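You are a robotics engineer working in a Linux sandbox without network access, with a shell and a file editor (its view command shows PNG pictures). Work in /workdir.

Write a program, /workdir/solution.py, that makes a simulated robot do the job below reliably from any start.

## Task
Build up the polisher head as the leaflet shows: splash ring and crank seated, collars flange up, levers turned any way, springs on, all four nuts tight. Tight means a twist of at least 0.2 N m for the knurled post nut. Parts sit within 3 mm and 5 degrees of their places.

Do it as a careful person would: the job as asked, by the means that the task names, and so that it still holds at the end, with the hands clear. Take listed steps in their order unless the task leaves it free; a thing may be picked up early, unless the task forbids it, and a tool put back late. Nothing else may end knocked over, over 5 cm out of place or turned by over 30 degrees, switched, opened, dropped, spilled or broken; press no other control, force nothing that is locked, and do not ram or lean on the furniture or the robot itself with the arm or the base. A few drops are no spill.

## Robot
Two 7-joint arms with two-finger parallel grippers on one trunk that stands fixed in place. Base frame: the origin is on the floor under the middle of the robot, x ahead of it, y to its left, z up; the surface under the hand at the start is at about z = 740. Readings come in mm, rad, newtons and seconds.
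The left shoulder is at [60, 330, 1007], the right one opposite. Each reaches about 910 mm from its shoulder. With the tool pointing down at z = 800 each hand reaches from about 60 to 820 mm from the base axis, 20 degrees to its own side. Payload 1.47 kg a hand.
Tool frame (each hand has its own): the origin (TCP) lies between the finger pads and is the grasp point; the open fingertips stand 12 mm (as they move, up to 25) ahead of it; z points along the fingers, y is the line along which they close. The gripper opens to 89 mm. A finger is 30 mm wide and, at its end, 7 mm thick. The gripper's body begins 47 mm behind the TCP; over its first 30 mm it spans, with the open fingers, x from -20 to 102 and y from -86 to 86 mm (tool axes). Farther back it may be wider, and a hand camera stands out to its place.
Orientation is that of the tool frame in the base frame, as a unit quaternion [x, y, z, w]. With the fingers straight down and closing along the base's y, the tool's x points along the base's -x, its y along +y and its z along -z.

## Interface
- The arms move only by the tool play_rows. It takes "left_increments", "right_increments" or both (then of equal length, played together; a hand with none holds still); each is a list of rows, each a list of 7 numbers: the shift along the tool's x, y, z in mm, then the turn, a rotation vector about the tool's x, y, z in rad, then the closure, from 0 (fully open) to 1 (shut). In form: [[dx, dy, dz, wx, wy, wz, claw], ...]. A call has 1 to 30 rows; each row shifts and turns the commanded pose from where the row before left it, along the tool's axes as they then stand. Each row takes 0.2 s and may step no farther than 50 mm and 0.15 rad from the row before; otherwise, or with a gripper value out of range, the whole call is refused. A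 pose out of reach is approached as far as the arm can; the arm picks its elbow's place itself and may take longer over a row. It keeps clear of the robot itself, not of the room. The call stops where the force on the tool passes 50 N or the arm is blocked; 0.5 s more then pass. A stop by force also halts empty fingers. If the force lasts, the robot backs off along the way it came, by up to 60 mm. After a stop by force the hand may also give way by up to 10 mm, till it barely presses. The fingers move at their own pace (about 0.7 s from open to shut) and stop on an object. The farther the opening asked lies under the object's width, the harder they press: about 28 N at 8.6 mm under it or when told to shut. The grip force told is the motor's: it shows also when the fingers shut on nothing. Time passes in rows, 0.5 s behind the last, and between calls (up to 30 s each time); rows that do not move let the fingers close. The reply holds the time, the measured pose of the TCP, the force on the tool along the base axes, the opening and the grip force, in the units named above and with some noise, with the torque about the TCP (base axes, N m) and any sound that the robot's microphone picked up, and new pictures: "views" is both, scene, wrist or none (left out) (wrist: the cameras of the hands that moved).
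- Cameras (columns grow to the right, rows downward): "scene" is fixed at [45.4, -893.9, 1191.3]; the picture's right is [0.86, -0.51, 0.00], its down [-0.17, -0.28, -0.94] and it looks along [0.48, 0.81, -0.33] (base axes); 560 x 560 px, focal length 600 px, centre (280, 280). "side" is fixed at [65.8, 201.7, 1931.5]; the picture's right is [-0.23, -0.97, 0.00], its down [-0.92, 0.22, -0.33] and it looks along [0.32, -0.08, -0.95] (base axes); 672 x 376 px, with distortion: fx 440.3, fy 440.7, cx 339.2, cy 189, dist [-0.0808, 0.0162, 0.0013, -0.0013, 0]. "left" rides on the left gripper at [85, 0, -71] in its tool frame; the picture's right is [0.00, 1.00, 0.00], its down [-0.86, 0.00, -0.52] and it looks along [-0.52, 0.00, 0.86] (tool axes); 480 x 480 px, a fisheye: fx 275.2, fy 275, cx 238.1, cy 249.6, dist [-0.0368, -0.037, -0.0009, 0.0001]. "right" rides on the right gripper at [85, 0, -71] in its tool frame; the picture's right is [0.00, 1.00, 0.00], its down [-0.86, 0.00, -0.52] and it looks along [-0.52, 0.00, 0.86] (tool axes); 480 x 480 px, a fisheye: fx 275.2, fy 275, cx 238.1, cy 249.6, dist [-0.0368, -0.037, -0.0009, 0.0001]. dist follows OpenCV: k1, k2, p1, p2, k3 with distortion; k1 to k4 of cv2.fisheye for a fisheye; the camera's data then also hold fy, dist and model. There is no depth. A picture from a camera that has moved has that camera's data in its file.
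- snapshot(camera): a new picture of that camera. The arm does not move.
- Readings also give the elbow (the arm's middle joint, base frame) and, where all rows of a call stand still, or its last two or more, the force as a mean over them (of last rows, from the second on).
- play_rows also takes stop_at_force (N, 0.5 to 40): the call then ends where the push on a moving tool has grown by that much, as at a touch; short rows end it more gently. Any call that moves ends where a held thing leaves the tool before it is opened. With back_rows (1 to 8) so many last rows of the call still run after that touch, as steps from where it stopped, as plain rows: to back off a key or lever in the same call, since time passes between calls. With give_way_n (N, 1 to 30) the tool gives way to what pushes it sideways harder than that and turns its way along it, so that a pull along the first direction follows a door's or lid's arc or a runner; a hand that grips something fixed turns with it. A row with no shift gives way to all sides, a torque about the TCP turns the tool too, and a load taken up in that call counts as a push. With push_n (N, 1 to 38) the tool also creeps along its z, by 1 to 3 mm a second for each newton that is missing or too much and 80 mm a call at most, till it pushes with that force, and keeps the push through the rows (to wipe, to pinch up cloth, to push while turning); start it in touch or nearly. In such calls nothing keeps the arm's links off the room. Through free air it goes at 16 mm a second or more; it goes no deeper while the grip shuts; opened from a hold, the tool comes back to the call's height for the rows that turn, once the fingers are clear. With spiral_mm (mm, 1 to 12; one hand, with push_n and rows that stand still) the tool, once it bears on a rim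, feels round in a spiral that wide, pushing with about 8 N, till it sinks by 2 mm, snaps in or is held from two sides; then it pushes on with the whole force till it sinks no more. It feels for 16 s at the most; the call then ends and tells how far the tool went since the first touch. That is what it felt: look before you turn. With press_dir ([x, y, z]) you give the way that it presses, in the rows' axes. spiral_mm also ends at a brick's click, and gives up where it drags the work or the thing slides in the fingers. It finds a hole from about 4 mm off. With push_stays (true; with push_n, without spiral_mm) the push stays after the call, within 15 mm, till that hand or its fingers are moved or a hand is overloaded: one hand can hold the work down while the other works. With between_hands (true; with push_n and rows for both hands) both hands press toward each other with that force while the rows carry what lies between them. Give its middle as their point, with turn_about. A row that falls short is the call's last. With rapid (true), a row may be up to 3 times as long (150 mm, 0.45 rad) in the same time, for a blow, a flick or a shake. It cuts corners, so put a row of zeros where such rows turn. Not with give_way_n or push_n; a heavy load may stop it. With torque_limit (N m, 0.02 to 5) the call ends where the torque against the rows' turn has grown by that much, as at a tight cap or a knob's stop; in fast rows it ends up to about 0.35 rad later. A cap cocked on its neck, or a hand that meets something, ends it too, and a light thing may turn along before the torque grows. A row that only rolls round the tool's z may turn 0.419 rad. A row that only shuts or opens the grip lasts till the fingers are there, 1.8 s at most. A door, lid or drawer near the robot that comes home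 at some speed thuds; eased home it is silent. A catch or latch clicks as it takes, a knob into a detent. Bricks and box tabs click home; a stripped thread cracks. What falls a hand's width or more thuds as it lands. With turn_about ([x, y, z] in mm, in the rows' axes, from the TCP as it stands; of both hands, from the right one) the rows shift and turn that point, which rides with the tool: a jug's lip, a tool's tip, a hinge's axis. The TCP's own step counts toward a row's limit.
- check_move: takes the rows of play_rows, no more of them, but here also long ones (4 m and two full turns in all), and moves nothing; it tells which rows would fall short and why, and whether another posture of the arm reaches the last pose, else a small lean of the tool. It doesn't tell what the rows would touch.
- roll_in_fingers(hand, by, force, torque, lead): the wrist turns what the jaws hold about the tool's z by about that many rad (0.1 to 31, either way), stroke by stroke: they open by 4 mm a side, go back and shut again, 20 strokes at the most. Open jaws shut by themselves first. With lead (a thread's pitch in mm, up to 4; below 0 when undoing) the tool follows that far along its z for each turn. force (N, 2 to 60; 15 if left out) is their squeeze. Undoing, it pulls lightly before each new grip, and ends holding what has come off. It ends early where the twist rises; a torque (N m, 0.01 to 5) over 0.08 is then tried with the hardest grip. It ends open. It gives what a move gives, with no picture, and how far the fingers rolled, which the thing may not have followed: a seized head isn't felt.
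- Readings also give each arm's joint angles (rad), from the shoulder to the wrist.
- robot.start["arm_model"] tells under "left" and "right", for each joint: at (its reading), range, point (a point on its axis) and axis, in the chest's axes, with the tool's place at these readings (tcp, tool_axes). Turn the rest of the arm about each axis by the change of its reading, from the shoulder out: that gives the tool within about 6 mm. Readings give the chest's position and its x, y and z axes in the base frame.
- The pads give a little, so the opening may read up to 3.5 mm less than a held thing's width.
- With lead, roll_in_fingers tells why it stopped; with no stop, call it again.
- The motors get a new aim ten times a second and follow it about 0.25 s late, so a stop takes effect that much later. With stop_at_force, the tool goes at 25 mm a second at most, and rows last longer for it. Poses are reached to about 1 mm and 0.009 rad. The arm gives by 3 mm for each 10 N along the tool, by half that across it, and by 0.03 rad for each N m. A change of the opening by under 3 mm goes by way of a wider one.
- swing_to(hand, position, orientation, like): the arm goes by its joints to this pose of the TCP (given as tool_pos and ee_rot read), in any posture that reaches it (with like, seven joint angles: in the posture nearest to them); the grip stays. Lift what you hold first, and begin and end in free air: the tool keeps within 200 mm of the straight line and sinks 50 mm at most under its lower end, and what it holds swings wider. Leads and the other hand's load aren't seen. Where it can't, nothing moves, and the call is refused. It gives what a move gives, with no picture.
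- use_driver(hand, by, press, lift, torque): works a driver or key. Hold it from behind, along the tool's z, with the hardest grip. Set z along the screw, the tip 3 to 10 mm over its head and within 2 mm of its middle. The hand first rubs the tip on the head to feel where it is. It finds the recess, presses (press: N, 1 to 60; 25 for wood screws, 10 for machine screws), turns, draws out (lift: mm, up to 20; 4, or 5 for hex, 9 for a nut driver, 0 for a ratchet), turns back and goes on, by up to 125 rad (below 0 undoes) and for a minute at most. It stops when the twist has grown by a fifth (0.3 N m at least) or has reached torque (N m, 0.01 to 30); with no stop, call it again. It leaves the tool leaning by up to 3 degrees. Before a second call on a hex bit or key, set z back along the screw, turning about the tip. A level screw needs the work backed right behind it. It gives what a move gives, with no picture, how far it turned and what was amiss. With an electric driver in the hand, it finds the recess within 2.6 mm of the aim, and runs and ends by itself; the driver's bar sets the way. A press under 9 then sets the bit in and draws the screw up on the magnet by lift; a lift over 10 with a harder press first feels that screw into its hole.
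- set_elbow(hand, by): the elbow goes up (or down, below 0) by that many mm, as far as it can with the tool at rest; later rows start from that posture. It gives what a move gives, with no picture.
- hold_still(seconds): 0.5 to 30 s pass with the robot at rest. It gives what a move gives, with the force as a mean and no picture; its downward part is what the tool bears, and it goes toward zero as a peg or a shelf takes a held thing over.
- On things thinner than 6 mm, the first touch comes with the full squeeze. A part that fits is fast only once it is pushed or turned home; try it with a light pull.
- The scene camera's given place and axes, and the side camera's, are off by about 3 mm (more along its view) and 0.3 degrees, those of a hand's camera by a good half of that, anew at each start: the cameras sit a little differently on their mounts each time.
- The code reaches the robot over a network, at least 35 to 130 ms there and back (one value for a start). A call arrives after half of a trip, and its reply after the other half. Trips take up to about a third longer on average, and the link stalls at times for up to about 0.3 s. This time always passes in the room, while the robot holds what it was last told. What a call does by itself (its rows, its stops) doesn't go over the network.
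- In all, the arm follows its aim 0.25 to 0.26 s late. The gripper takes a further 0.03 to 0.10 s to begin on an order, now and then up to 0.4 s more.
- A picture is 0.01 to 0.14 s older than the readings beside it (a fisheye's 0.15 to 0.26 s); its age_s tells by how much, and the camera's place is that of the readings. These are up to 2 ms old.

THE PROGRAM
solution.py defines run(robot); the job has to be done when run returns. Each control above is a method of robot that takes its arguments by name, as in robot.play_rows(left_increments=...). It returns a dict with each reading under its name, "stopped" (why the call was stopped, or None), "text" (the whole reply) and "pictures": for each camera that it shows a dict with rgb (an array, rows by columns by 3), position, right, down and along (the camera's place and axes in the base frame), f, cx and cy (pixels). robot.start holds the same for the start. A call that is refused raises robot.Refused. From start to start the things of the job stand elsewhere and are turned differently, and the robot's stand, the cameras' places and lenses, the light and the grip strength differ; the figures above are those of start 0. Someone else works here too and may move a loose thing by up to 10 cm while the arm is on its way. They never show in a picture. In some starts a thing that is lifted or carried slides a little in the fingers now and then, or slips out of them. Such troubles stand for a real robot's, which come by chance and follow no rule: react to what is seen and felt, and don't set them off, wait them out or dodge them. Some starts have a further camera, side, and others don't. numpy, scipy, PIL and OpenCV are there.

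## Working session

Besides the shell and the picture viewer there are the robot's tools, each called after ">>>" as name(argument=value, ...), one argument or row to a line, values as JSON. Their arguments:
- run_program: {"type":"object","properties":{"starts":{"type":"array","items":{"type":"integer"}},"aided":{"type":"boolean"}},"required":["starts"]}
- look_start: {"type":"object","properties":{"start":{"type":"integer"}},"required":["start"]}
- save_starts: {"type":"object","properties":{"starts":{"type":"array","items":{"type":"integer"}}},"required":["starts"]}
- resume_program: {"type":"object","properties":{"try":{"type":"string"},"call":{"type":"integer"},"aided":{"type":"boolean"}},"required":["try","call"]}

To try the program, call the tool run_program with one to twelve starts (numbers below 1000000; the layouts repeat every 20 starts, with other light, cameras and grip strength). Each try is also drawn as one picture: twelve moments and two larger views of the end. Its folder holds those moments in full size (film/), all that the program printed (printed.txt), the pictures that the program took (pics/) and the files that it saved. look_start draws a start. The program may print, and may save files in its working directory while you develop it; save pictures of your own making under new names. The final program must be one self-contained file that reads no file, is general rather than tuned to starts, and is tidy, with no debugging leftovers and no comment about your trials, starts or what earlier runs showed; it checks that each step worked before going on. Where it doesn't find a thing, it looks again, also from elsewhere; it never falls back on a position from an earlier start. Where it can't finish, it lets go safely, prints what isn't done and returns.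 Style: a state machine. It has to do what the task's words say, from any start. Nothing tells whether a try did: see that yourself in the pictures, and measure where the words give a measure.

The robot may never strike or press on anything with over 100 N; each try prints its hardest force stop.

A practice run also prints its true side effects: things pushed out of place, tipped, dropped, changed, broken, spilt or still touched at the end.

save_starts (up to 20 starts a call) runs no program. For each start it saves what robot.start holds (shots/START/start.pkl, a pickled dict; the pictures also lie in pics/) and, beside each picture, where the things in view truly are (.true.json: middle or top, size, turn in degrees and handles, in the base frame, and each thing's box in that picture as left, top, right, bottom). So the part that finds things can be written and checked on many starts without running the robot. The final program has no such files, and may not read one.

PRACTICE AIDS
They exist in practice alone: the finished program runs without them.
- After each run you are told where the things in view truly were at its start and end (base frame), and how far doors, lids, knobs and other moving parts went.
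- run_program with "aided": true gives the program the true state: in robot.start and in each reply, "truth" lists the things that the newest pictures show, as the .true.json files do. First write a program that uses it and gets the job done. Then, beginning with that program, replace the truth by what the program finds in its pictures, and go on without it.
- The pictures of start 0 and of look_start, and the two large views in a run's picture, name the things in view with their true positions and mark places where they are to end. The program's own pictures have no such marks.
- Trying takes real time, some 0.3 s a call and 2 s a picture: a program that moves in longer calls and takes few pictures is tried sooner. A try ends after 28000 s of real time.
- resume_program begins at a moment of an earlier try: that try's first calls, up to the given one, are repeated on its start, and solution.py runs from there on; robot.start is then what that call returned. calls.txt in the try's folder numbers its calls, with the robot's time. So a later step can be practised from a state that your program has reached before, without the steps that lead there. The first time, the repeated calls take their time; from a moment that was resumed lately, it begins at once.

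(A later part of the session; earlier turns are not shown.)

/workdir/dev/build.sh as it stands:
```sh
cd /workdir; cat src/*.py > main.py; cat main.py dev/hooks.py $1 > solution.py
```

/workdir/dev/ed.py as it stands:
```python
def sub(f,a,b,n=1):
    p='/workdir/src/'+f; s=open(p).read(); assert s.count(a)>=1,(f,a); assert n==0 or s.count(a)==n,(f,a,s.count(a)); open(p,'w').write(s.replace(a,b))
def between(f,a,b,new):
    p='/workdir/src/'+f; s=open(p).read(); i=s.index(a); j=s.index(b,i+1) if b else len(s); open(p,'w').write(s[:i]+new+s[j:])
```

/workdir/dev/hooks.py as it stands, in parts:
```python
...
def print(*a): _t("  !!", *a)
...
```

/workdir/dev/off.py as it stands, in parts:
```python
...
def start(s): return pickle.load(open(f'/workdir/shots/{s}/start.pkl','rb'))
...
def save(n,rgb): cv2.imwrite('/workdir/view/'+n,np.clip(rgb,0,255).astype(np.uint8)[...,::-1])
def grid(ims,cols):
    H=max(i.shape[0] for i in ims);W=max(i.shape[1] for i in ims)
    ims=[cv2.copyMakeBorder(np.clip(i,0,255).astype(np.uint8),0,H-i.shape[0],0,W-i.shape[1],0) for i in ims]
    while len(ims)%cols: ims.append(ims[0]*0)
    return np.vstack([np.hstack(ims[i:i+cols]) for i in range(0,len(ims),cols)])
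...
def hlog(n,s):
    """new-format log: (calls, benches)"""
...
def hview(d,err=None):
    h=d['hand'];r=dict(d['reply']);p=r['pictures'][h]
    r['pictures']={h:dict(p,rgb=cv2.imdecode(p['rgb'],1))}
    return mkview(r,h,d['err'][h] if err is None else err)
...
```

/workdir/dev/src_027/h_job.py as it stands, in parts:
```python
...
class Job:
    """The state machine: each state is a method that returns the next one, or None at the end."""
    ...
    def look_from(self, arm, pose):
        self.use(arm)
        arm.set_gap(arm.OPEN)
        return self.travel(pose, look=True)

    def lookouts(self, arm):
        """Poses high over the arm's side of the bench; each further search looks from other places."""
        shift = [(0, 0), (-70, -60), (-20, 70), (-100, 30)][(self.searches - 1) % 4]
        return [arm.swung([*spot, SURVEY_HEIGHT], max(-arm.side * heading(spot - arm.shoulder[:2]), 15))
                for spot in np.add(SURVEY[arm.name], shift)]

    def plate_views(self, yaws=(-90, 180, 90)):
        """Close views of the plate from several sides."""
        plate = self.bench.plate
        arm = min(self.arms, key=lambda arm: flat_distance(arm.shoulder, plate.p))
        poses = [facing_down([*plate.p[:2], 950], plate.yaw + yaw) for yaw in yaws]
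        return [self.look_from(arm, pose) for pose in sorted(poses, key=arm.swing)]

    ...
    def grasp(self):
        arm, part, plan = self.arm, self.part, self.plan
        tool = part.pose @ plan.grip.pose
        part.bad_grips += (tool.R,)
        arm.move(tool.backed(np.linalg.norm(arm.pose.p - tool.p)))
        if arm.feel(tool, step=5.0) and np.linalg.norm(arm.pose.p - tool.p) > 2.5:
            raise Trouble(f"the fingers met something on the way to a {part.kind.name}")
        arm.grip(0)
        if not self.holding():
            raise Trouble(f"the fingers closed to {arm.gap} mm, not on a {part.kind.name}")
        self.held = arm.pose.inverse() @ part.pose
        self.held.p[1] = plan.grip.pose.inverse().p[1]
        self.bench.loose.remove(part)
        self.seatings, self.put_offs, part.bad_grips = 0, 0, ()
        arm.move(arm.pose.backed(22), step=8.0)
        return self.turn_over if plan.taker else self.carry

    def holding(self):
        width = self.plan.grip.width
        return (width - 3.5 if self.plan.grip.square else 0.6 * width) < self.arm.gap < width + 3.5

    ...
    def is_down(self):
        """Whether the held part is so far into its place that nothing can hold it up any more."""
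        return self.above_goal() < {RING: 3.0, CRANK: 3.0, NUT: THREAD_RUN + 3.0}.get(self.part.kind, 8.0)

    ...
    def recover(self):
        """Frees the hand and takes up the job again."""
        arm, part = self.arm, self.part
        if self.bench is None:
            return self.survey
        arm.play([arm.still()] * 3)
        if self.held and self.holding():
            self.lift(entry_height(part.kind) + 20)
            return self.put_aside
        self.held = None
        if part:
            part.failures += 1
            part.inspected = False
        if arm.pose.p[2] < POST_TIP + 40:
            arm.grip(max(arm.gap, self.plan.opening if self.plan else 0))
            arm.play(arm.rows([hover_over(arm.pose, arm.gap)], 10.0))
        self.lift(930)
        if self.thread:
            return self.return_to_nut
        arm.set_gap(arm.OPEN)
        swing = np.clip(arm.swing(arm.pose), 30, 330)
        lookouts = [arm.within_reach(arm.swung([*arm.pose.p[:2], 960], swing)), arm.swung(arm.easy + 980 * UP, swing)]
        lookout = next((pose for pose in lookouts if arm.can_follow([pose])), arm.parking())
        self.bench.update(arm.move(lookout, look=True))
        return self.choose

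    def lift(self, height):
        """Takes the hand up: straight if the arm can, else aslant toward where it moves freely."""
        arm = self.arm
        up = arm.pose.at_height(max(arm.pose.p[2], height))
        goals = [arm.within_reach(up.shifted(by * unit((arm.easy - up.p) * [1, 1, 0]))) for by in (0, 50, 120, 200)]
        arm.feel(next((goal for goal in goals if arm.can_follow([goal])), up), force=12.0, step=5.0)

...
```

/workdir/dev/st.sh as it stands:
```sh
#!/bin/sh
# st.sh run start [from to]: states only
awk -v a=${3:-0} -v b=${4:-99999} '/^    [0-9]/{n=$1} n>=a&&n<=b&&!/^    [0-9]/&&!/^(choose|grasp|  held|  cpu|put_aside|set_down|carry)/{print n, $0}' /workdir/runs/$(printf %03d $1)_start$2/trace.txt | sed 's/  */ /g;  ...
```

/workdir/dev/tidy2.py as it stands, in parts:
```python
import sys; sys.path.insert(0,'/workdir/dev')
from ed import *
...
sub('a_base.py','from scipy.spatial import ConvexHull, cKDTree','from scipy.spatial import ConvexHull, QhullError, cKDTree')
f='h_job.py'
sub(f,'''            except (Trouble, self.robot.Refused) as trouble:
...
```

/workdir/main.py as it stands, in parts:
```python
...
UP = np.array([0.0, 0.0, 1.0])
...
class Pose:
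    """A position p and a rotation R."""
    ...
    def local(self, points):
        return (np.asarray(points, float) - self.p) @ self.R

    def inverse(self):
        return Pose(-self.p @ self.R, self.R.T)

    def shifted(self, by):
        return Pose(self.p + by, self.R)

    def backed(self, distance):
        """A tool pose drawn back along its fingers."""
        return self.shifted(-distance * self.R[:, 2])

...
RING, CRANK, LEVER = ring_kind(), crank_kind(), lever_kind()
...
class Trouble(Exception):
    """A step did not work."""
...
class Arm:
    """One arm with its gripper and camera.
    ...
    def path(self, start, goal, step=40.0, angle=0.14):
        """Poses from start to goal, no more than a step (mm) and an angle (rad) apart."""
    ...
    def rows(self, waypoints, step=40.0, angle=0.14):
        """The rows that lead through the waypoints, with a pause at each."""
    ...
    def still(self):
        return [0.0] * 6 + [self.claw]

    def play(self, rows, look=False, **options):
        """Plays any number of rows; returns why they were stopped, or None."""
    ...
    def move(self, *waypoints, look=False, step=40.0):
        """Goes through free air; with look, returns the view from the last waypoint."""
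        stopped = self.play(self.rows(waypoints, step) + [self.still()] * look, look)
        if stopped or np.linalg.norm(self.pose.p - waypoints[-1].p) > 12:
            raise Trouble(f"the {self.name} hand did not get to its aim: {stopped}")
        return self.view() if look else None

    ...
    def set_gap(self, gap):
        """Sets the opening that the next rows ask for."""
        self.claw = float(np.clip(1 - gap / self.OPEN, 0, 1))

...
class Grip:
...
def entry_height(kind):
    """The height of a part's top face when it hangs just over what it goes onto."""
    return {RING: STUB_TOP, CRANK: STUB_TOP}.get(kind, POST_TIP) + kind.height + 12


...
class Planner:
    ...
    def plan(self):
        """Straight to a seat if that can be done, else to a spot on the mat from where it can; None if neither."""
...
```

```bash
cd /workdir; for r in 14 15 18 20 21 22 23 26 28; do python dev/t19.py $r 2>/dev/null; done | awk '{print}' | cut -c1-130; cat dev/t19.py; sh dev/st.sh 26 119 14 50 150
```

```text
14 13 70 collar gap 31.9 pick [255.  37. 783.] stop [258.  36. 940.] dt 3.3 [([257.0, 38.0, 755.0], 0)]
14 13 180 lever gap 22.2 pick [ 315. -250.  772.] stop [ 320. -250.  826.] dt 2.4 [([331.0, -247.0, 751.0], 13)]
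14 13 229 lever gap 22.5 pick [ 301. -250.  770.] stop [ 306. -250.  792.] dt 2.2 [([314.0, -247.0, 751.0], 13)]
14 13 326 lever gap 22.5 pick [ 288. -249.  771.] stop [ 289. -252.  839.] dt 3.3 [([284.0, -264.0, 749.0], 176)]
14 15 137 lever gap 23.6 pick [ 477. -334.  782.] stop [ 486. -268.  916.] dt 3.5 [([592.0, -282.0, 751.0], 13), ([421.0, -310.0, 
14 7 44 crank gap 55.4 pick [453. 371. 767.] stop [445. 281. 851.] dt 3.2 [([452.0, 370.0, 753.0], 0)]
18 8 72 lever gap 22.0 pick [ 330.  560. 1025.] stop [353. -89. 920.] dt 34.6 [([313.0, -52.0, 754.0], 90)]
22 21 48 collar gap 32.4 pick [464. 266. 783.] stop [555. 173. 938.] dt 4.0 []
22 21 132 lever gap 22.1 pick [ 509. -311.  771.] stop [ 478. -186.  905.] dt 3.5 [([507.0, -144.0, 754.0], 90)]
22 34 20 splash ring gap 8.7 pick [630. 354. 770.] stop [622. 241. 916.] dt 3.8 [([558.0, 314.0, 748.0], 0)]
23 11 20 splash ring gap 7.8 pick [460. 277. 770.] stop [429. 193. 913.] dt 3.6 [([475.0, 283.0, 748.0], 0)]
23 11 159 lever gap 22.6 pick [ 486. -433.  770.] stop [ 488. -438.  802.] dt 2.3 [([493.0, -444.0, 751.0], 13)]
23 15 66 collar gap 32.4 pick [495. 376. 784.] stop [507. -27. 938.] dt 5.4 [([516.0, 64.0, 801.0], 0)]
23 15 373 collar gap 33.0 pick [519. 152. 770.] stop [510. 157. 795.] dt 2.0 [([520.0, 155.0, 754.0], 84), ([516.0, 64.0, 801.0], 
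23 45 118 lever gap 22.4 pick [ 556. -259.  774.] stop [ 535. -203.  916.] dt 3.6 [([620.0, -170.0, 751.0], 13)]
23 45 285 nut gap 26.6 pick [270. 111. 768.] stop [269. 111. 791.] dt 2.2 [([267.0, 110.0, 748.0], 0), ([249.0, 20.0, 748.0], 0)]
23 45 366 nut gap 26.4 pick [ 354. -282.  767.] stop [ 354. -282.  790.] dt 2.2 []
23 52 198 spring gap 20.5 pick [ 379. -183.  769.] stop [425. -56. 916.] dt 4.3 [([516.0, 26.0, 844.0], 3)]
26 106 32 crank gap 55.2 pick [352. 626. 769.] stop [358. 591. 892.] dt 3.9 []
26 109 35 crank gap 56.1 pick [416. 427. 767.] stop [431. 307. 850.] dt 3.3 []
26 109 75 collar gap 32.6 pick [332. 406. 783.] stop [515.  -4. 938.] dt 5.6 []
26 109 413 nut gap 27.1 pick [ 417. -571.  768.] stop [ 407. -426.  915.] dt 4.0 []
26 115 340 nut gap 26.7 pick [ 423. -433.  767.] stop [ 469. -190.  914.] dt 4.7 []
26 119 22 splash ring gap 6.1 pick [519. 223. 769.] stop [514. 173. 915.] dt 3.5 []
26 119 106 collar gap 31.9 pick [339. 153. 783.] stop [350.  79. 941.] dt 3.7 []
26 119 280 spring gap 20.2 pick [ 655. -372.  767.] stop [ 601. -124.  913.] dt 4.7 []
28 122 307 nut gap 27.0 pick [ 458. -309.  767.] stop [ 506. -180.  915.] dt 4.1 []
28 122 321 nut gap 26.7 pick [ 459. -312.  769.] stop [ 463. -313.  794.] dt 2.3 []
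28 125 236 spring gap 19.9 pick [597.  70. 768.] stop [548.  36. 915.] dt 3.6 []
28 132 465 nut gap 26.8 pick [ 408. -239.  767.] stop [336. -10. 916.] dt 4.5 []
28 133 83 collar gap 32.1 pick [304. 398. 782.] stop [305. 345. 941.] dt 3.7 []
28 133 98 collar gap 26.0 pick [408. 323. 775.] stop [ 420.  300. 1000.] dt 8.3 []
28 133 162 collar gap 32.8 pick [509. 389. 784.] stop [482. 360. 941.] dt 3.5 []
28 136 190 lever gap 22.4 pick [ 366. -223.  771.] stop [ 362. -226.  792.] dt 2.3 []
28 136 206 lever gap 22.6 pick [ 365. -224.  771.] stop [ 362. -204.  917.] dt 3.6 []
28 136 362 nut gap 26.1 pick [ 469. -387.  766.] stop [ 469. -378.  915.] dt 3.5 []
from off import *
np.set_printoptions(precision=0,suppress=True,linewidth=200)
import glob
for f in sorted(glob.glob('/workdir/runs/01[3-9]_start*')+glob.glob('/workdir/runs/0[2-9]*_start*')):
    n=int(f.split('/')[-1][:3]);s=int(f.split('start')[-1])
    if len(sys.argv)>1 and n!=int(sys.argv[1]): continue
    try: C,B=hlog(n,s)
    except Exception: continue
    C=[d for d in C if d['name']!='check_move']
    for i,d in enumerate(C):
        if 'left the tool' in (d['reply'].get('stopped') or ''):
            h=d['hand'];r=d['reply'];j=max(k for k in range(i) if C[k]['state']=='grasp' and C[k-1]['state']=='grasp' and C[k-1]['reply'][h+'_finger_force']<10)
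            g=C[j]['reply']
            nxt=next((e for e in C[i+1:] if e['reply']['pictures']),None)
            T=[t for t in (nxt['reply'].get('truth',[]) if nxt else []) if d['kind'] in t['name'] and np.hypot(*(np.array(t['centre'][:2])-r[h+'_tool_pos'][:2]))<130]
            print(n,s,d['n'],d['kind'],'gap',g[h+'_finger_gap'],'pick',np.array(g[h+'_tool_pos']),'stop',np.array(r[h+'_tool_pos']),'dt %.1f'%(r['clock']-g['clock']),[(t['centre'],t['tilt']) for t in T])
14 plate [472.88, -30.93, 786.0] 0.26 [array([ 1.3, -0.4, 0.9]), array([ 1.5, 1 , -5.1])] [1, 1, 4, 4, 4, 4]
14 approach 42s splash ring [458.3 284.6 756 ] tilt 0 yaw 0 f0.0
17 plan left seat [472.9 -30.9 802 ] tilt 0 open 21.0 square True
22 !! carry: the left hand did not get to its aim: stopped in row 8 (left hand): the held thing left the tool; the commanded pose is now the measured 
22 recover 58s splash ring [457.9 284.5 756 ] tilt 0 yaw 0 f0.0
27 approach 62s splash ring [473.4 265.3 756 ] tilt 0 yaw 0 f0.0
29 !! a splash ring is not where it was
29 plan left seat [472.9 -30.9 802 ] tilt 0 open 21.0 square True
29 approach 65s splash ring [477.4 221.3 756 ] tilt 0 yaw 0 f0.0
31 !! a splash ring is not where it was
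31 plan left seat [472.9 -30.9 802 ] tilt 0 open 21.0 square True
31 approach 68s splash ring [496 194.1 756 ] tilt 0 yaw 0 f0.0
34 plan right seat [472.9 -30.9 802 ] tilt 0 open 21.0 square True
39 seat 89s splash ring [499.1 195 756 ] tilt 0 yaw 0 f0.0
44 let_go 112s splash ring [499.1 195 756 ] tilt 0 yaw 0 f0.0
46 !! the splash ring is in place
46 inspect 116s crank [415.9 457.1 755 ] tilt 0 yaw 58 f0.0
49 approach 124s crank [415 458.3 755 ] tilt 0 yaw 57 f0.0
```

```bash
cd /workdir; cat > dev/p1.py <<'E'
import sys; sys.path.insert(0,'/workdir/dev')
from ed import *
f='h_job.py'
sub(f,'''        arm.move(arm.pose.backed(22), step=8.0)
        return self.turn_over if plan.taker else self.carry
''','''        arm.move(arm.pose.backed(22), step=8.0)
        if not self.holding():
            raise Trouble(f"the {part.kind.name} slipped")
        return self.turn_over if plan.taker else self.carry
''')
sub(f,'''        if not self.holding():
            raise Trouble(f"the {kind.name} slipped")
        if not self.is_down():
''','''        if not self.holding():
            self.held = None
            raise Trouble(f"the {kind.name} slipped")
        if not self.is_down():
''')
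sub(f,'''        if self.held and self.holding():
            self.lift(entry_height(part.kind) + 20)
''','''        if self.held and arm.gap > 5:
            if not self.holding():   # it has slid down and is caught by a narrower piece
                self.held = self.held.shifted([0, 0, part.kind.depth + 8])
                self.plan.grip = Grip(self.held.inverse(), arm.gap, False)
            self.lift(entry_height(part.kind) + 20)
''')
E
python dev/p1.py
cat > dev/x7.py <<'E'

# ---- data: let the ring fall over the plate, then look (dev only)
_X = dict(armed=False)
_carry, _play = Job.carry, Arm.play
def _carry2(self):
    _X["armed"], _X["job"] = True, self
    try: _carry(self)
    except Trouble: pass
    arm = self.arm; arm.play([arm.still()] * 10); self.held = None
    self.lift(960); _S["state"] = "after"
    arm.set_gap(89); arm.move(arm.pose.shifted(5 * UP), look=True)
    self.bench.loose = [p for p in self.bench.loose if p.kind is not RING]
    _S["state"] = "plate"; self.plate_views()
    _S["state"] = "wide"
    for pose in self.lookouts(self.arms[1]): self.look_from(self.arms[1], pose)
_carry2.__name__ = "carry"
def _play2(self, rows, look=False, **options):
    if not _X["armed"] or options: return _play(self, rows, look, **options)
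    _X["armed"] = False
    plate, poses = _X["job"].bench.plate, [self.pose]
    for r in rows: poses.append(poses[-1] @ Pose(r[:3], Rotation.from_rotvec(r[3:6]).as_matrix()))
    d = [np.abs(plate.local((p @ _X["job"].held).p)[:2]).max() for p in poses]
    want = _X["rng"].uniform(10, 200)
    k = next(i for i in range(len(d)) if d[i] < want)
    claw = float(np.clip(1 - (self.gap + 14) / self.OPEN, 0, 1))
    _play(self, [r if i < k - 2 else r[:6] + [claw] for i, r in enumerate(rows[:k + 3])])
    print("DROP", want, (poses[k] @ _X["job"].held).p)
    return "dropped"
Job.carry, Arm.play = _carry2, _play2
def _measure(self):
    r = _mp(self); _S["state"] = "bare"; self.plate_views(); return r
_mp = Job.measure_plate; Job.measure_plate = _measure
_run0 = run
def run(robot):
    _X["rng"] = np.random.default_rng(int(abs(robot.start["left_tool_pos"][0] * 10)))
    _run0(robot)
E
sh dev/build.sh dev/x7.py
```

```text
(no output)
```

>>> run_program(
  starts=[140,141,142,143,144,145,146,147,148,149,150,151],
  aided=true,
)

```text
start 140: the program ran to its end; ended at 100 s after 35 calls; force stops 0; side effects: none; picture: runs/029_start140/film.png
truly, at the start (base frame, mm): splash ring middle [459.0, 384.0, 748.0], turned 77.0 degrees; orbit crank middle [526.0, 575.0, 753.0], turned 32.0 degrees; post collar middle [287.0, 389.0, 755.0], turned -12.0 degrees; loose clamp lever middle [699.0, -215.0, 751.0], turned 150.0 degrees; pressure spring middle [324.0, 149.0, 749.0], turned 165.0 degrees; post collar middle [305.0, 206.0, 755.0], turned -178.0 degrees; loose clamp lever middle [304.0, -58.0, 751.0], turned -82.0 degrees; pressure spring middle [287.0, 58.0, 749.0], turned -119.0 degrees; post collar middle [299.0, 453.0, 755.0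], turned 6.0 degrees; loose clamp lever middle [394.0, -275.0, 751.0], turned -95.0 degrees; pressure spring middle [623.0, -148.0, 749.0], turned 5.0 degrees; post collar middle [297.0, 295.0, 755.0], turned -155.0 degrees; loose clamp lever middle [584.0, -432.0, 751.0], turned -35.0 degrees; pressure spring middle [446.0, -139.0, 749.0], turned 173.0 degrees; knurled post nut middle [366.0, -127.0, 748.0], turned 147.0 degrees; knurled post nut middle [484.0, -344.0, 748.0], turned -100.0 degrees
truly, at the end (base frame, mm): splash ring middle [462.0, 279.0, 748.0], turned 61.0 degrees; orbit crank middle [526.0, 575.0, 753.0], turned 32.0 degrees; post collar middle [287.0, 389.0, 755.0], turned -12.0 degrees; loose clamp lever middle [699.0, -215.0, 751.0], turned 150.0 degrees; pressure spring middle [324.0, 149.0, 749.0], turned 165.0 degrees; post collar middle [305.0, 206.0, 755.0], turned -178.0 degrees; loose clamp lever middle [304.0, -58.0, 751.0], turned -82.0 degrees; pressure spring middle [287.0, 58.0, 749.0], turned -119.0 degrees; post collar middle [299.0, 453.0, 755.0], turned 6.0 degrees; loose clamp lever middle [394.0, -275.0, 751.0], turned -95.0 degrees; pressure spring middle [623.0, -148.0, 749.0], turned 5.0 degrees; post collar middle [297.0, 295.0, 755.0], turned -155.0 degrees; loose clamp lever middle [584.0, -432.0, 751.0], turned -35.0 degrees; pressure spring middle [446.0, -139.0, 749.0], turned 173.0 degrees; knurled post nut middle [366.0, -127.0, 748.0], turned 147.0 degrees; knurled post nut middle [484.0, -344.0, 748.0], turned -100.0 degrees

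start 141: the program ran to its end; ended at 103 s after 38 calls; force stops 0; side effects: none; picture: runs/029_start141/film.png
truly, at the start (base frame, mm): splash ring middle [590.0, 277.0, 748.0], turned -92.0 degrees; orbit crank middle [418.0, 445.0, 753.0], turned 144.0 degrees; post collar middle [402.0, 341.0, 755.0], turned -157.0 degrees; loose clamp lever middle [691.0, -248.0, 751.0], turned 25.0 degrees; pressure spring middle [369.0, -219.0, 749.0], turned 88.0 degrees; post collar middle [596.0, 475.0, 755.0], turned 34.0 degrees; loose clamp lever middle [352.0, -36.0, 751.0], turned -81.0 degrees; pressure spring middle [354.0, -117.0, 749.0], turned 60.0 degrees; post collar middle [372.0, 219.0, 755.0], turned -5.0 degrees; loose clamp lever middle [486.0, -414.0, 751.0], turned 21.0 degrees; pressure spring middle [681.0, -28.0, 749.0], turned 16.0 degrees; post collar middle [463.0, 267.0, 755.0], turned -85.0 degrees; loose clamp lever middle [498.0, -311.0, 751.0], turned 155.0 degrees; pressure spring middle [453.0, -235.0, 749.0], turned -108.0 degrees; knurled post nut middle [375.0, -410.0, 748.0], turned 61.0 degrees; knurled post nut middle [368.0, 90.0, 748.0], turned -79.0 degrees
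truly, at the end (base frame, mm): splash ring middle [533.0, 111.0, 834.0], turned -108.0 degrees; orbit crank middle [418.0, 445.0, 753.0], turned 144.0 degrees; post collar middle [402.0, 341.0, 755.0], turned -157.0 degrees; loose clamp lever middle [691.0, -248.0, 751.0], turned 25.0 degrees; pressure spring middle [369.0, -219.0, 749.0], turned 88.0 degrees; post collar middle [596.0, 475.0, 755.0], turned 34.0 degrees; loose clamp lever middle [352.0, -36.0, 751.0], turned -81.0 degrees; pressure spring middle [354.0, -117.0, 749.0], turned 60.0 degrees; post collar middle [372.0, 219.0, 755.0], turned -5.0 degrees; loose clamp lever middle [486.0, -414.0, 751.0], turned 21.0 degrees; pressure spring middle [681.0, -28.0, 749.0], turned 16.0 degrees; post collar middle [463.0, 267.0, 755.0], turned -85.0 degrees; loose clamp lever middle [498.0, -311.0, 751.0], turned 155.0 degrees; pressure spring middle [453.0, -235.0, 749.0], turned -108.0 degrees; knurled post nut middle [375.0, -410.0, 748.0], turned 61.0 degrees; knurled post nut middle [368.0, 90.0, 748.0], turned -79.0 degrees

start 142: the program ran to its end; ended at 104 s after 36 calls; force stops 0; side effects: none; picture: runs/029_start142/film.png
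truly, at the start (base frame, mm): splash ring middle [534.0, 346.0, 748.0], turned 5.0 degrees; orbit crank middle [356.0, 363.0, 753.0], turned 39.0 degrees; post collar middle [357.0, 230.0, 755.0], turned 59.0 degrees; loose clamp lever middle [649.0, -41.0, 751.0], turned -91.0 degrees; pressure spring middle [572.0, -92.0, 749.0], turned 111.0 degrees; post collar middle [295.0, 137.0, 755.0], turned 176.0 degrees; loose clamp lever middle [544.0, -182.0, 764.0], turned -2.0 degrees; pressure spring middle [286.0, -66.0, 749.0], turned -16.0 degrees; post collar middle [429.0, 541.0, 755.0], turned -75.0 degrees; loose clamp lever middle [673.0, -273.0, 751.0], turned 160.0 degrees; pressure spring middle [445.0, -81.0, 749.0], turned -78.0 degrees; post collar middle [506.0, 575.0, 755.0], turned 88.0 degrees; loose clamp lever middle [743.0, -369.0, 751.0], turned -91.0 degrees; pressure spring middle [357.0, -89.0, 749.0], turned -62.0 degrees; knurled post nut middle [388.0, -434.0, 748.0], turned 115.0 degrees; knurled post nut middle [459.0, -307.0, 748.0], turned -95.0 degrees
truly, at the end (base frame, mm): splash ring middle [486.0, 172.0, 835.0], turned -9.0 degrees; orbit crank middle [356.0, 363.0, 753.0], turned 39.0 degrees; post collar middle [357.0, 230.0, 755.0], turned 59.0 degrees; loose clamp lever middle [649.0, -41.0, 751.0], turned -91.0 degrees; pressure spring middle [572.0, -92.0, 749.0], turned 111.0 degrees; post collar middle [295.0, 137.0, 755.0], turned 176.0 degrees; loose clamp lever middle [544.0, -182.0, 764.0], turned -2.0 degrees; pressure spring middle [286.0, -66.0, 749.0], turned -16.0 degrees; post collar middle [429.0, 541.0, 755.0], turned -75.0 degrees; loose clamp lever middle [673.0, -273.0, 751.0], turned 160.0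 degrees; pressure spring middle [445.0, -81.0, 749.0], turned -78.0 degrees; post collar middle [506.0, 575.0, 755.0], turned 88.0 degrees; loose clamp lever middle [743.0, -369.0, 751.0], turned -91.0 degrees; pressure spring middle [357.0, -89.0, 749.0], turned -62.0 degrees; knurled post nut middle [388.0, -434.0, 748.0], turned 115.0 degrees; knurled post nut middle [459.0, -307.0, 748.0], turned -95.0 degrees

start 143: the program ran to its end; ended at 144 s after 56 calls; force stops 0; side effects: none; picture: runs/029_start143/film.png
truly, at the start (base frame, mm): splash ring middle [543.0, 270.0, 748.0], turned -171.0 degrees; orbit crank middle [391.0, 274.0, 753.0], turned -88.0 degrees; post collar middle [291.0, 380.0, 755.0], turned 169.0 degrees; loose clamp lever middle [375.0, -185.0, 751.0], turned 177.0 degrees; pressure spring middle [395.0, -379.0, 749.0], turned 98.0 degrees; post collar middle [313.0, 214.0, 755.0], turned -160.0 degrees; loose clamp lever middle [317.0, -413.0, 751.0], turned -30.0 degrees; pressure spring middle [653.0, -150.0, 749.0], turned -95.0 degrees; post collar middle [576.0, 484.0, 755.0], turned -29.0 degrees; loose clamp lever middle [515.0, -319.0, 763.0], turned 4.0 degrees; pressure spring middle [749.0, -391.0, 749.0], turned 20.0 degrees; post collar middle [492.0, 499.0, 755.0], turned 6.0 degrees; loose clamp lever middle [389.0, -566.0, 751.0], turned -90.0 degrees; pressure spring middle [480.0, -479.0, 749.0], turned 21.0 degrees; knurled post nut middle [575.0, -204.0, 748.0], turned 138.0 degrees; knurled post nut middle [621.0, -272.0, 748.0], turned -165.0 degrees
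truly, at the end (base frame, mm): splash ring middle [560.0, 166.0, 772.0], turned -137.0 degrees; orbit crank middle [391.0, 274.0, 753.0], turned -88.0 degrees; post collar middle [291.0, 380.0, 755.0], turned 169.0 degrees; loose clamp lever middle [375.0, -185.0, 751.0], turned 177.0 degrees; pressure spring middle [395.0, -379.0, 749.0], turned 98.0 degrees; post collar middle [313.0, 214.0, 755.0], turned -160.0 degrees; loose clamp lever middle [317.0, -413.0, 751.0], turned -30.0 degrees; pressure spring middle [653.0, -150.0, 749.0], turned -95.0 degrees; post collar middle [576.0, 484.0, 755.0], turned -29.0 degrees; loose clamp lever middle [515.0, -319.0, 763.0], turned 4.0 degrees; pressure spring middle [749.0, -391.0, 749.0], turned 20.0 degrees; post collar middle [492.0, 499.0, 755.0], turned 6.0 degrees; loose clamp lever middle [389.0, -566.0, 751.0], turned -90.0 degrees; pressure spring middle [480.0, -479.0, 749.0], turned 21.0 degrees; knurled post nut middle [575.0, -204.0, 748.0], turned 138.0 degrees; knurled post nut middle [621.0, -272.0, 748.0], turned -165.0 degrees

start 144: the program ran to its end; ended at 117 s after 41 calls; force stops 0; side effects: none; picture: runs/029_start144/film.png
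truly, at the start (base frame, mm): splash ring middle [699.0, 220.0, 748.0], turned -66.0 degrees; orbit crank middle [640.0, 453.0, 753.0], turned -51.0 degrees; post collar middle [369.0, 19.0, 755.0], turned -98.0 degrees; loose clamp lever middle [675.0, -356.0, 751.0], turned 38.0 degrees; pressure spring middle [415.0, -216.0, 749.0], turned 109.0 degrees; post collar middle [386.0, 128.0, 755.0], turned -103.0 degrees; loose clamp lever middle [647.0, -225.0, 751.0], turned 70.0 degrees; pressure spring middle [392.0, -468.0, 749.0], turned -19.0 degrees; post collar middle [390.0, 335.0, 755.0], turned -2.0 degrees; loose clamp lever middle [594.0, -515.0, 751.0], turned 61.0 degrees; pressure spring middle [684.0, -512.0, 749.0], turned -40.0 degrees; post collar middle [490.0, 210.0, 755.0], turned -27.0 degrees; loose clamp lever middle [385.0, -352.0, 751.0], turned -102.0 degrees; pressure spring middle [494.0, -231.0, 749.0], turned 122.0 degrees; knurled post nut middle [372.0, -220.0, 748.0], turned -174.0 degrees; knurled post nut middle [365.0, -114.0, 748.0], turned -6.0 degrees
truly, at the end (base frame, mm): splash ring middle [623.0, 161.0, 772.0], turned -28.0 degrees; orbit crank middle [640.0, 453.0, 753.0], turned -51.0 degrees; post collar middle [369.0, 19.0, 755.0], turned -98.0 degrees; loose clamp lever middle [675.0, -356.0, 751.0], turned 38.0 degrees; pressure spring middle [415.0, -216.0, 749.0], turned 109.0 degrees; post collar middle [386.0, 128.0, 755.0], turned -103.0 degrees; loose clamp lever middle [647.0, -225.0, 751.0], turned 70.0 degrees; pressure spring middle [392.0, -468.0, 749.0], turned -19.0 degrees; post collar middle [390.0, 335.0, 755.0], turned -2.0 degrees; loose clamp lever middle [594.0, -515.0, 751.0], turned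 61.0 degrees; pressure spring middle [684.0, -512.0, 749.0], turned -40.0 degrees; post collar middle [490.0, 210.0, 755.0], turned -27.0 degrees; loose clamp lever middle [385.0, -352.0, 751.0], turned -102.0 degrees; pressure spring middle [494.0, -231.0, 749.0], turned 122.0 degrees; knurled post nut middle [372.0, -220.0, 748.0], turned -174.0 degrees; knurled post nut middle [365.0, -114.0, 748.0], turned -6.0 degrees

start 145: the program ran to its end; ended at 108 s after 39 calls; force stops 0; side effects: none; picture: runs/029_start145/film.png
truly, at the start (base frame, mm): splash ring middle [630.0, 217.0, 748.0], turned 162.0 degrees; orbit crank middle [325.0, 469.0, 753.0], turned 155.0 degrees; post collar middle [331.0, 203.0, 755.0], turned -155.0 degrees; loose clamp lever middle [543.0, -259.0, 751.0], turned 170.0 degrees; pressure spring middle [596.0, 71.0, 749.0], turned 80.0 degrees; post collar middle [243.0, 179.0, 755.0], turned 54.0 degrees; loose clamp lever middle [558.0, -341.0, 751.0], turned 60.0 degrees; pressure spring middle [607.0, -164.0, 749.0], turned -78.0 degrees; post collar middle [370.0, 342.0, 755.0], turned -153.0 degrees; loose clamp lever middle [237.0, -401.0, 751.0], turned -93.0 degrees; pressure spring middle [343.0, -233.0, 749.0], turned 148.0 degrees; post collar middle [346.0, 130.0, 755.0], turned -88.0 degrees; loose clamp lever middle [362.0, -397.0, 751.0], turned -152.0 degrees; pressure spring middle [344.0, -462.0, 749.0], turned 57.0 degrees; knurled post nut middle [269.0, 111.0, 748.0], turned -122.0 degrees; knurled post nut middle [249.0, 20.0, 748.0], turned 111.0 degrees
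truly, at the end (base frame, mm): splash ring middle [527.0, 90.0, 781.0], turned 143.0 degrees; orbit crank middle [325.0, 469.0, 753.0], turned 155.0 degrees; post collar middle [331.0, 203.0, 755.0], turned -155.0 degrees; loose clamp lever middle [543.0, -259.0, 751.0], turned 170.0 degrees; pressure spring middle [596.0, 71.0, 749.0], turned 80.0 degrees; post collar middle [243.0, 179.0, 755.0], turned 54.0 degrees; loose clamp lever middle [558.0, -341.0, 751.0], turned 60.0 degrees; pressure spring middle [607.0, -164.0, 749.0], turned -78.0 degrees; post collar middle [370.0, 342.0, 755.0], turned -153.0 degrees; loose clamp lever middle [237.0, -401.0, 751.0], turned -93.0 degrees; pressure spring middle [343.0, -233.0, 749.0], turned 148.0 degrees; post collar middle [346.0, 130.0, 755.0], turned -88.0 degrees; loose clamp lever middle [362.0, -397.0, 751.0], turned -152.0 degrees; pressure spring middle [344.0, -462.0, 749.0], turned 57.0 degrees; knurled post nut middle [269.0, 111.0, 748.0], turned -122.0 degrees; knurled post nut middle [249.0, 20.0, 748.0], turned 111.0 degrees

start 146: the program ran to its end; ended at 107 s after 38 calls; force stops 0; side effects: none; picture: runs/029_start146/film.png
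truly, at the start (base frame, mm): splash ring middle [549.0, 475.0, 748.0], turned 91.0 degrees; orbit crank middle [350.0, 627.0, 753.0], turned -167.0 degrees; post collar middle [267.0, 479.0, 755.0], turned -72.0 degrees; loose clamp lever middle [259.0, 43.0, 751.0], turned -74.0 degrees; pressure spring middle [239.0, -27.0, 749.0], turned 167.0 degrees; post collar middle [545.0, 681.0, 755.0], turned 7.0 degrees; loose clamp lever middle [494.0, -32.0, 764.0], turned -2.0 degrees; pressure spring middle [375.0, -111.0, 749.0], turned 138.0 degrees; post collar middle [414.0, 519.0, 755.0], turned 0.0 degrees; loose clamp lever middle [464.0, -271.0, 751.0], turned 80.0 degrees; pressure spring middle [414.0, 71.0, 749.0], turned 4.0 degrees; post collar middle [490.0, 616.0, 755.0], turned -124.0 degrees; loose clamp lever middle [573.0, -268.0, 751.0], turned 143.0 degrees; pressure spring middle [250.0, -103.0, 749.0], turned -107.0 degrees; knurled post nut middle [608.0, 197.0, 748.0], turned 101.0 degrees; knurled post nut middle [336.0, 51.0, 748.0], turned 55.0 degrees
truly, at the end (base frame, mm): splash ring middle [488.0, 425.0, 748.0], turned 100.0 degrees; orbit crank middle [350.0, 627.0, 753.0], turned -167.0 degrees; post collar middle [267.0, 479.0, 755.0], turned -72.0 degrees; loose clamp lever middle [259.0, 43.0, 751.0], turned -74.0 degrees; pressure spring middle [239.0, -27.0, 749.0], turned 167.0 degrees; post collar middle [545.0, 681.0, 755.0], turned 7.0 degrees; loose clamp lever middle [494.0, -32.0, 764.0], turned -2.0 degrees; pressure spring middle [375.0, -111.0, 749.0], turned 138.0 degrees; post collar middle [414.0, 519.0, 755.0], turned 0.0 degrees; loose clamp lever middle [464.0, -271.0, 751.0], turned 80.0 degrees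; pressure spring middle [414.0, 71.0, 749.0], turned 4.0 degrees; post collar middle [490.0, 616.0, 755.0], turned -124.0 degrees; loose clamp lever middle [573.0, -268.0, 751.0], turned 143.0 degrees; pressure spring middle [250.0, -103.0, 749.0], turned -107.0 degrees; knurled post nut middle [608.0, 197.0, 748.0], turned 101.0 degrees; knurled post nut middle [336.0, 51.0, 748.0], turned 55.0 degrees

start 147: the program ran to its end; ended at 117 s after 40 calls; force stops 0; side effects: none; picture: runs/029_start147/film.png
truly, at the start (base frame, mm): splash ring middle [558.0, 240.0, 748.0], turned -8.0 degrees; orbit crank middle [537.0, 402.0, 753.0], turned -112.0 degrees; post collar middle [354.0, 277.0, 755.0], turned 129.0 degrees; loose clamp lever middle [334.0, -284.0, 751.0], turned 136.0 degrees; pressure spring middle [268.0, -284.0, 749.0], turned -100.0 degrees; post collar middle [270.0, 286.0, 755.0], turned -88.0 degrees; loose clamp lever middle [347.0, -513.0, 751.0], turned 75.0 degrees; pressure spring middle [277.0, -82.0, 749.0], turned 176.0 degrees; post collar middle [286.0, 353.0, 755.0], turned 138.0 degrees; loose clamp lever middle [521.0, -263.0, 757.0], turned 3.0 degrees; pressure spring middle [599.0, -273.0, 749.0], turned 141.0 degrees; post collar middle [246.0, 464.0, 755.0], turned 67.0 degrees; loose clamp lever middle [574.0, -405.0, 751.0], turned 147.0 degrees; pressure spring middle [386.0, -182.0, 749.0], turned -29.0 degrees; knurled post nut middle [245.0, -217.0, 748.0], turned 98.0 degrees; knurled post nut middle [332.0, -180.0, 748.0], turned -122.0 degrees
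truly, at the end (base frame, mm): splash ring middle [473.0, 61.0, 796.0], turned -38.0 degrees; orbit crank middle [537.0, 402.0, 753.0], turned -112.0 degrees; post collar middle [354.0, 277.0, 755.0], turned 129.0 degrees; loose clamp lever middle [334.0, -284.0, 751.0], turned 136.0 degrees; pressure spring middle [268.0, -284.0, 749.0], turned -100.0 degrees; post collar middle [270.0, 286.0, 755.0], turned -88.0 degrees; loose clamp lever middle [347.0, -513.0, 751.0], turned 75.0 degrees; pressure spring middle [277.0, -82.0, 749.0], turned 176.0 degrees; post collar middle [286.0, 353.0, 755.0], turned 138.0 degrees; loose clamp lever middle [521.0, -263.0, 757.0], turned 3.0 degrees; pressure spring middle [599.0, -273.0, 749.0], turned 141.0 degrees; post collar middle [246.0, 464.0, 755.0], turned 67.0 degrees; loose clamp lever middle [574.0, -405.0, 751.0], turned 147.0 degrees; pressure spring middle [386.0, -182.0, 749.0], turned -29.0 degrees; knurled post nut middle [245.0, -217.0, 748.0], turned 98.0 degrees; knurled post nut middle [332.0, -180.0, 748.0], turned -122.0 degrees

start 148: the program ran to its end; ended at 105 s after 39 calls; force stops 0; side effects: none; picture: runs/029_start148/film.png
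truly, at the start (base frame, mm): splash ring middle [629.0, 299.0, 748.0], turned 108.0 degrees; orbit crank middle [429.0, 523.0, 753.0], turned -72.0 degrees; post collar middle [335.0, 307.0, 755.0], turned 89.0 degrees; loose clamp lever middle [621.0, -228.0, 751.0], turned -174.0 degrees; pressure spring middle [379.0, -147.0, 749.0], turned -2.0 degrees; post collar middle [356.0, 432.0, 755.0], turned -105.0 degrees; loose clamp lever middle [650.0, -393.0, 751.0], turned 105.0 degrees; pressure spring middle [293.0, -148.0, 749.0], turned 68.0 degrees; post collar middle [393.0, 264.0, 755.0], turned 7.0 degrees; loose clamp lever middle [624.0, -300.0, 751.0], turned 4.0 degrees; pressure spring middle [264.0, -81.0, 749.0], turned -64.0 degrees; post collar middle [466.0, 407.0, 755.0], turned -70.0 degrees; loose clamp lever middle [486.0, -160.0, 751.0], turned -98.0 degrees; pressure spring middle [465.0, -488.0, 749.0], turned 12.0 degrees; knurled post nut middle [318.0, -32.0, 748.0], turned 42.0 degrees; knurled post nut middle [449.0, -330.0, 748.0], turned -141.0 degrees
truly, at the end (base frame, mm): splash ring middle [587.0, 226.0, 748.0], turned 99.0 degrees; orbit crank middle [429.0, 523.0, 753.0], turned -72.0 degrees; post collar middle [335.0, 307.0, 755.0], turned 89.0 degrees; loose clamp lever middle [621.0, -228.0, 751.0], turned -174.0 degrees; pressure spring middle [379.0, -147.0, 749.0], turned -2.0 degrees; post collar middle [356.0, 432.0, 755.0], turned -105.0 degrees; loose clamp lever middle [650.0, -393.0, 751.0], turned 105.0 degrees; pressure spring middle [293.0, -148.0, 749.0], turned 68.0 degrees; post collar middle [393.0, 264.0, 755.0], turned 7.0 degrees; loose clamp lever middle [624.0, -300.0, 751.0], turned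 4.0 degrees; pressure spring middle [264.0, -81.0, 749.0], turned -64.0 degrees; post collar middle [466.0, 407.0, 755.0], turned -70.0 degrees; loose clamp lever middle [486.0, -160.0, 751.0], turned -98.0 degrees; pressure spring middle [465.0, -488.0, 749.0], turned 12.0 degrees; knurled post nut middle [318.0, -32.0, 748.0], turned 42.0 degrees; knurled post nut middle [449.0, -330.0, 748.0], turned -141.0 degrees

start 149: the program ran to its end; ended at 121 s after 40 calls; force stops 0; side effects: none; picture: runs/029_start149/film.png
truly, at the start (base frame, mm): splash ring middle [573.0, 252.0, 748.0], turned -80.0 degrees; orbit crank middle [416.0, 427.0, 753.0], turned -29.0 degrees; post collar middle [420.0, -202.0, 755.0], turned -47.0 degrees; loose clamp lever middle [466.0, -336.0, 751.0], turned 45.0 degrees; pressure spring middle [340.0, -288.0, 749.0], turned -98.0 degrees; post collar middle [290.0, -47.0, 755.0], turned -92.0 degrees; loose clamp lever middle [420.0, -471.0, 751.0], turned 122.0 degrees; pressure spring middle [696.0, -317.0, 749.0], turned -35.0 degrees; post collar middle [333.0, 408.0, 755.0], turned 60.0 degrees; loose clamp lever middle [737.0, -442.0, 751.0], turned -115.0 degrees; pressure spring middle [304.0, -430.0, 749.0], turned -41.0 degrees; post collar middle [368.0, 188.0, 755.0], turned -128.0 degrees; loose clamp lever middle [652.0, -437.0, 751.0], turned 85.0 degrees; pressure spring middle [359.0, -213.0, 749.0], turned 100.0 degrees; knurled post nut middle [666.0, -151.0, 748.0], turned -154.0 degrees; knurled post nut middle [418.0, -570.0, 748.0], turned 27.0 degrees
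truly, at the end (base frame, mm): splash ring middle [512.0, 147.0, 775.0], turned -120.0 degrees; orbit crank middle [416.0, 427.0, 753.0], turned -29.0 degrees; post collar middle [420.0, -202.0, 755.0], turned -47.0 degrees; loose clamp lever middle [466.0, -336.0, 751.0], turned 45.0 degrees; pressure spring middle [340.0, -288.0, 749.0], turned -98.0 degrees; post collar middle [290.0, -47.0, 755.0], turned -92.0 degrees; loose clamp lever middle [420.0, -471.0, 751.0], turned 122.0 degrees; pressure spring middle [696.0, -317.0, 749.0], turned -35.0 degrees; post collar middle [333.0, 408.0, 755.0], turned 60.0 degrees; loose clamp lever middle [737.0, -442.0, 751.0], turned -115.0 degrees; pressure spring middle [304.0, -430.0, 749.0], turned -41.0 degrees; post collar middle [368.0, 188.0, 755.0], turned -128.0 degrees; loose clamp lever middle [652.0, -437.0, 751.0], turned 85.0 degrees; pressure spring middle [359.0, -213.0, 749.0], turned 100.0 degrees; knurled post nut middle [666.0, -151.0, 748.0], turned -154.0 degrees; knurled post nut middle [418.0, -570.0, 748.0], turned 27.0 degrees

start 150: the program ran to its end; ended at 97 s after 36 calls; force stops 0; side effects: none; picture: runs/029_start150/film.png
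truly, at the start (base frame, mm): splash ring middle [496.0, 218.0, 748.0], turned -101.0 degrees; orbit crank middle [303.0, 302.0, 753.0], turned -98.0 degrees; post collar middle [262.0, 112.0, 755.0], turned -45.0 degrees; loose clamp lever middle [566.0, -456.0, 751.0], turned -27.0 degrees; pressure spring middle [587.0, -85.0, 749.0], turned -142.0 degrees; post collar middle [268.0, -32.0, 755.0], turned -114.0 degrees; loose clamp lever middle [411.0, -276.0, 754.0], turned -126.0 degrees; pressure spring middle [581.0, -299.0, 749.0], turned 115.0 degrees; post collar middle [251.0, 212.0, 755.0], turned 74.0 degrees; loose clamp lever middle [500.0, -190.0, 760.0], turned -173.0 degrees; pressure spring middle [514.0, -302.0, 749.0], turned 15.0 degrees; post collar middle [605.0, 420.0, 755.0], turned 129.0 degrees; loose clamp lever middle [258.0, -486.0, 751.0], turned -91.0 degrees; pressure spring middle [371.0, -477.0, 749.0], turned -101.0 degrees; knurled post nut middle [430.0, -383.0, 748.0], turned -14.0 degrees; knurled post nut middle [309.0, -239.0, 748.0], turned 56.0 degrees
truly, at the end (base frame, mm): splash ring middle [481.0, 213.0, 748.0], turned -100.0 degrees; orbit crank middle [303.0, 302.0, 753.0], turned -98.0 degrees; post collar middle [262.0, 112.0, 755.0], turned -45.0 degrees; loose clamp lever middle [566.0, -456.0, 751.0], turned -27.0 degrees; pressure spring middle [587.0, -85.0, 749.0], turned -142.0 degrees; post collar middle [268.0, -32.0, 755.0], turned -114.0 degrees; loose clamp lever middle [411.0, -276.0, 754.0], turned -126.0 degrees; pressure spring middle [581.0, -299.0, 749.0], turned 115.0 degrees; post collar middle [251.0, 212.0, 755.0], turned 74.0 degrees; loose clamp lever middle [500.0, -190.0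, 760.0], turned -173.0 degrees; pressure spring middle [514.0, -302.0, 749.0], turned 15.0 degrees; post collar middle [605.0, 420.0, 755.0], turned 129.0 degrees; loose clamp lever middle [258.0, -486.0, 751.0], turned -91.0 degrees; pressure spring middle [371.0, -477.0, 749.0], turned -101.0 degrees; knurled post nut middle [430.0, -383.0, 748.0], turned -14.0 degrees; knurled post nut middle [309.0, -239.0, 748.0], turned 56.0 degrees

start 151: the program ran to its end; ended at 101 s after 36 calls; force stops 0; side effects: none; picture: runs/029_start151/film.png
truly, at the start (base frame, mm): splash ring middle [532.0, 322.0, 748.0], turned 101.0 degrees; orbit crank middle [546.0, 535.0, 753.0], turned -160.0 degrees; post collar middle [381.0, 395.0, 755.0], turned 27.0 degrees; loose clamp lever middle [399.0, -255.0, 751.0], turned -13.0 degrees; pressure spring middle [603.0, -85.0, 749.0], turned 92.0 degrees; post collar middle [375.0, 494.0, 755.0], turned 10.0 degrees; loose clamp lever middle [539.0, -234.0, 763.0], turned 175.0 degrees; pressure spring middle [296.0, -151.0, 749.0], turned -173.0 degrees; post collar middle [470.0, 527.0, 755.0], turned -91.0 degrees; loose clamp lever middle [492.0, -443.0, 751.0], turned -75.0 degrees; pressure spring middle [474.0, -76.0, 749.0], turned 178.0 degrees; post collar middle [295.0, 241.0, 755.0], turned -33.0 degrees; loose clamp lever middle [679.0, -347.0, 751.0], turned -141.0 degrees; pressure spring middle [287.0, 21.0, 749.0], turned -12.0 degrees; knurled post nut middle [421.0, -433.0, 748.0], turned -18.0 degrees; knurled post nut middle [393.0, -312.0, 748.0], turned -115.0 degrees
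truly, at the end (base frame, mm): splash ring middle [474.0, 135.0, 801.0], turned 83.0 degrees; orbit crank middle [546.0, 535.0, 753.0], turned -160.0 degrees; post collar middle [381.0, 395.0, 755.0], turned 27.0 degrees; loose clamp lever middle [399.0, -255.0, 751.0], turned -13.0 degrees; pressure spring middle [603.0, -85.0, 749.0], turned 92.0 degrees; post collar middle [375.0, 494.0, 755.0], turned 10.0 degrees; loose clamp lever middle [539.0, -234.0, 763.0], turned 175.0 degrees; pressure spring middle [296.0, -151.0, 749.0], turned -173.0 degrees; post collar middle [470.0, 527.0, 755.0], turned -91.0 degrees; loose clamp lever middle [492.0, -443.0, 751.0], turned -75.0 degrees; pressure spring middle [474.0, -76.0, 749.0], turned 178.0 degrees; post collar middle [295.0, 241.0, 755.0], turned -33.0 degrees; loose clamp lever middle [679.0, -347.0, 751.0], turned -141.0 degrees; pressure spring middle [287.0, 21.0, 749.0], turned -12.0 degrees; knurled post nut middle [421.0, -433.0, 748.0], turned -18.0 degrees; knurled post nut middle [393.0, -312.0, 748.0], turned -115.0 degrees
```

```bash
cd /workdir; sh dev/build.sh; cat > dev/t42.py <<'E'
from off import *
ims=[]
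for s in (141,142,143,144,145,147,149,151):
    C,B=hlog(29,s)
    P=[c for c in C if c['state']=='plate' and c['reply']['pictures']]
    T=[t for c in C if c['state'] in('plate','wide') for t in c['reply'].get('truth',[]) if 'ring' in t['name'] and 'splash' in t['name']]
    print(s,len(P),T[-1])
    ims+=[cv2.resize(hview(c).rgb[:400],None,fx=.66,fy=.66,interpolation=cv2.INTER_AREA) for c in P[:3]]
save('a.png',grid(ims,6))
E
cd dev; python t42.py
```

```text
141 3 {'name': 'splash ring', 'centre': [533.0, 111.0, 834.0], 'size': [180.0, 180.0, 16.0], 'yaw': -108.0, 'tilt': 28, 'foot_top_z': [771.0, 898.0]}
142 3 {'name': 'splash ring', 'centre': [486.0, 172.0, 835.0], 'size': [180.0, 180.0, 16.0], 'yaw': -9.0, 'tilt': 28, 'foot_top_z': [779.0, 891.0]}
143 3 {'name': 'splash ring', 'centre': [560.0, 166.0, 772.0], 'size': [180.0, 180.0, 16.0], 'yaw': -137.0, 'tilt': 16, 'foot_top_z': [730.0, 813.0]}
144 3 {'name': 'splash ring', 'centre': [623.0, 161.0, 772.0], 'size': [180.0, 180.0, 16.0], 'yaw': -28.0, 'tilt': 16, 'foot_top_z': [731.0, 814.0]}
145 3 {'name': 'splash ring', 'centre': [527.0, 90.0, 781.0], 'size': [180.0, 180.0, 16.0], 'yaw': 143.0, 'tilt': 22, 'foot_top_z': [739.0, 822.0]}
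147 3 {'name': 'splash ring', 'centre': [473.0, 61.0, 796.0], 'size': [180.0, 180.0, 16.0], 'yaw': -38.0, 'tilt': 5, 'foot_top_z': [777.0, 815.0]}
149 3 {'name': 'splash ring', 'centre': [512.0, 147.0, 775.0], 'size': [180.0, 180.0, 16.0], 'yaw': -120.0, 'tilt': 18, 'foot_top_z': [730.0, 819.0]}
151 3 {'name': 'splash ring', 'centre': [474.0, 135.0, 801.0], 'size': [180.0, 180.0, 16.0], 'yaw': 83.0, 'tilt': 8, 'foot_top_z': [779.0, 823.0]}
```

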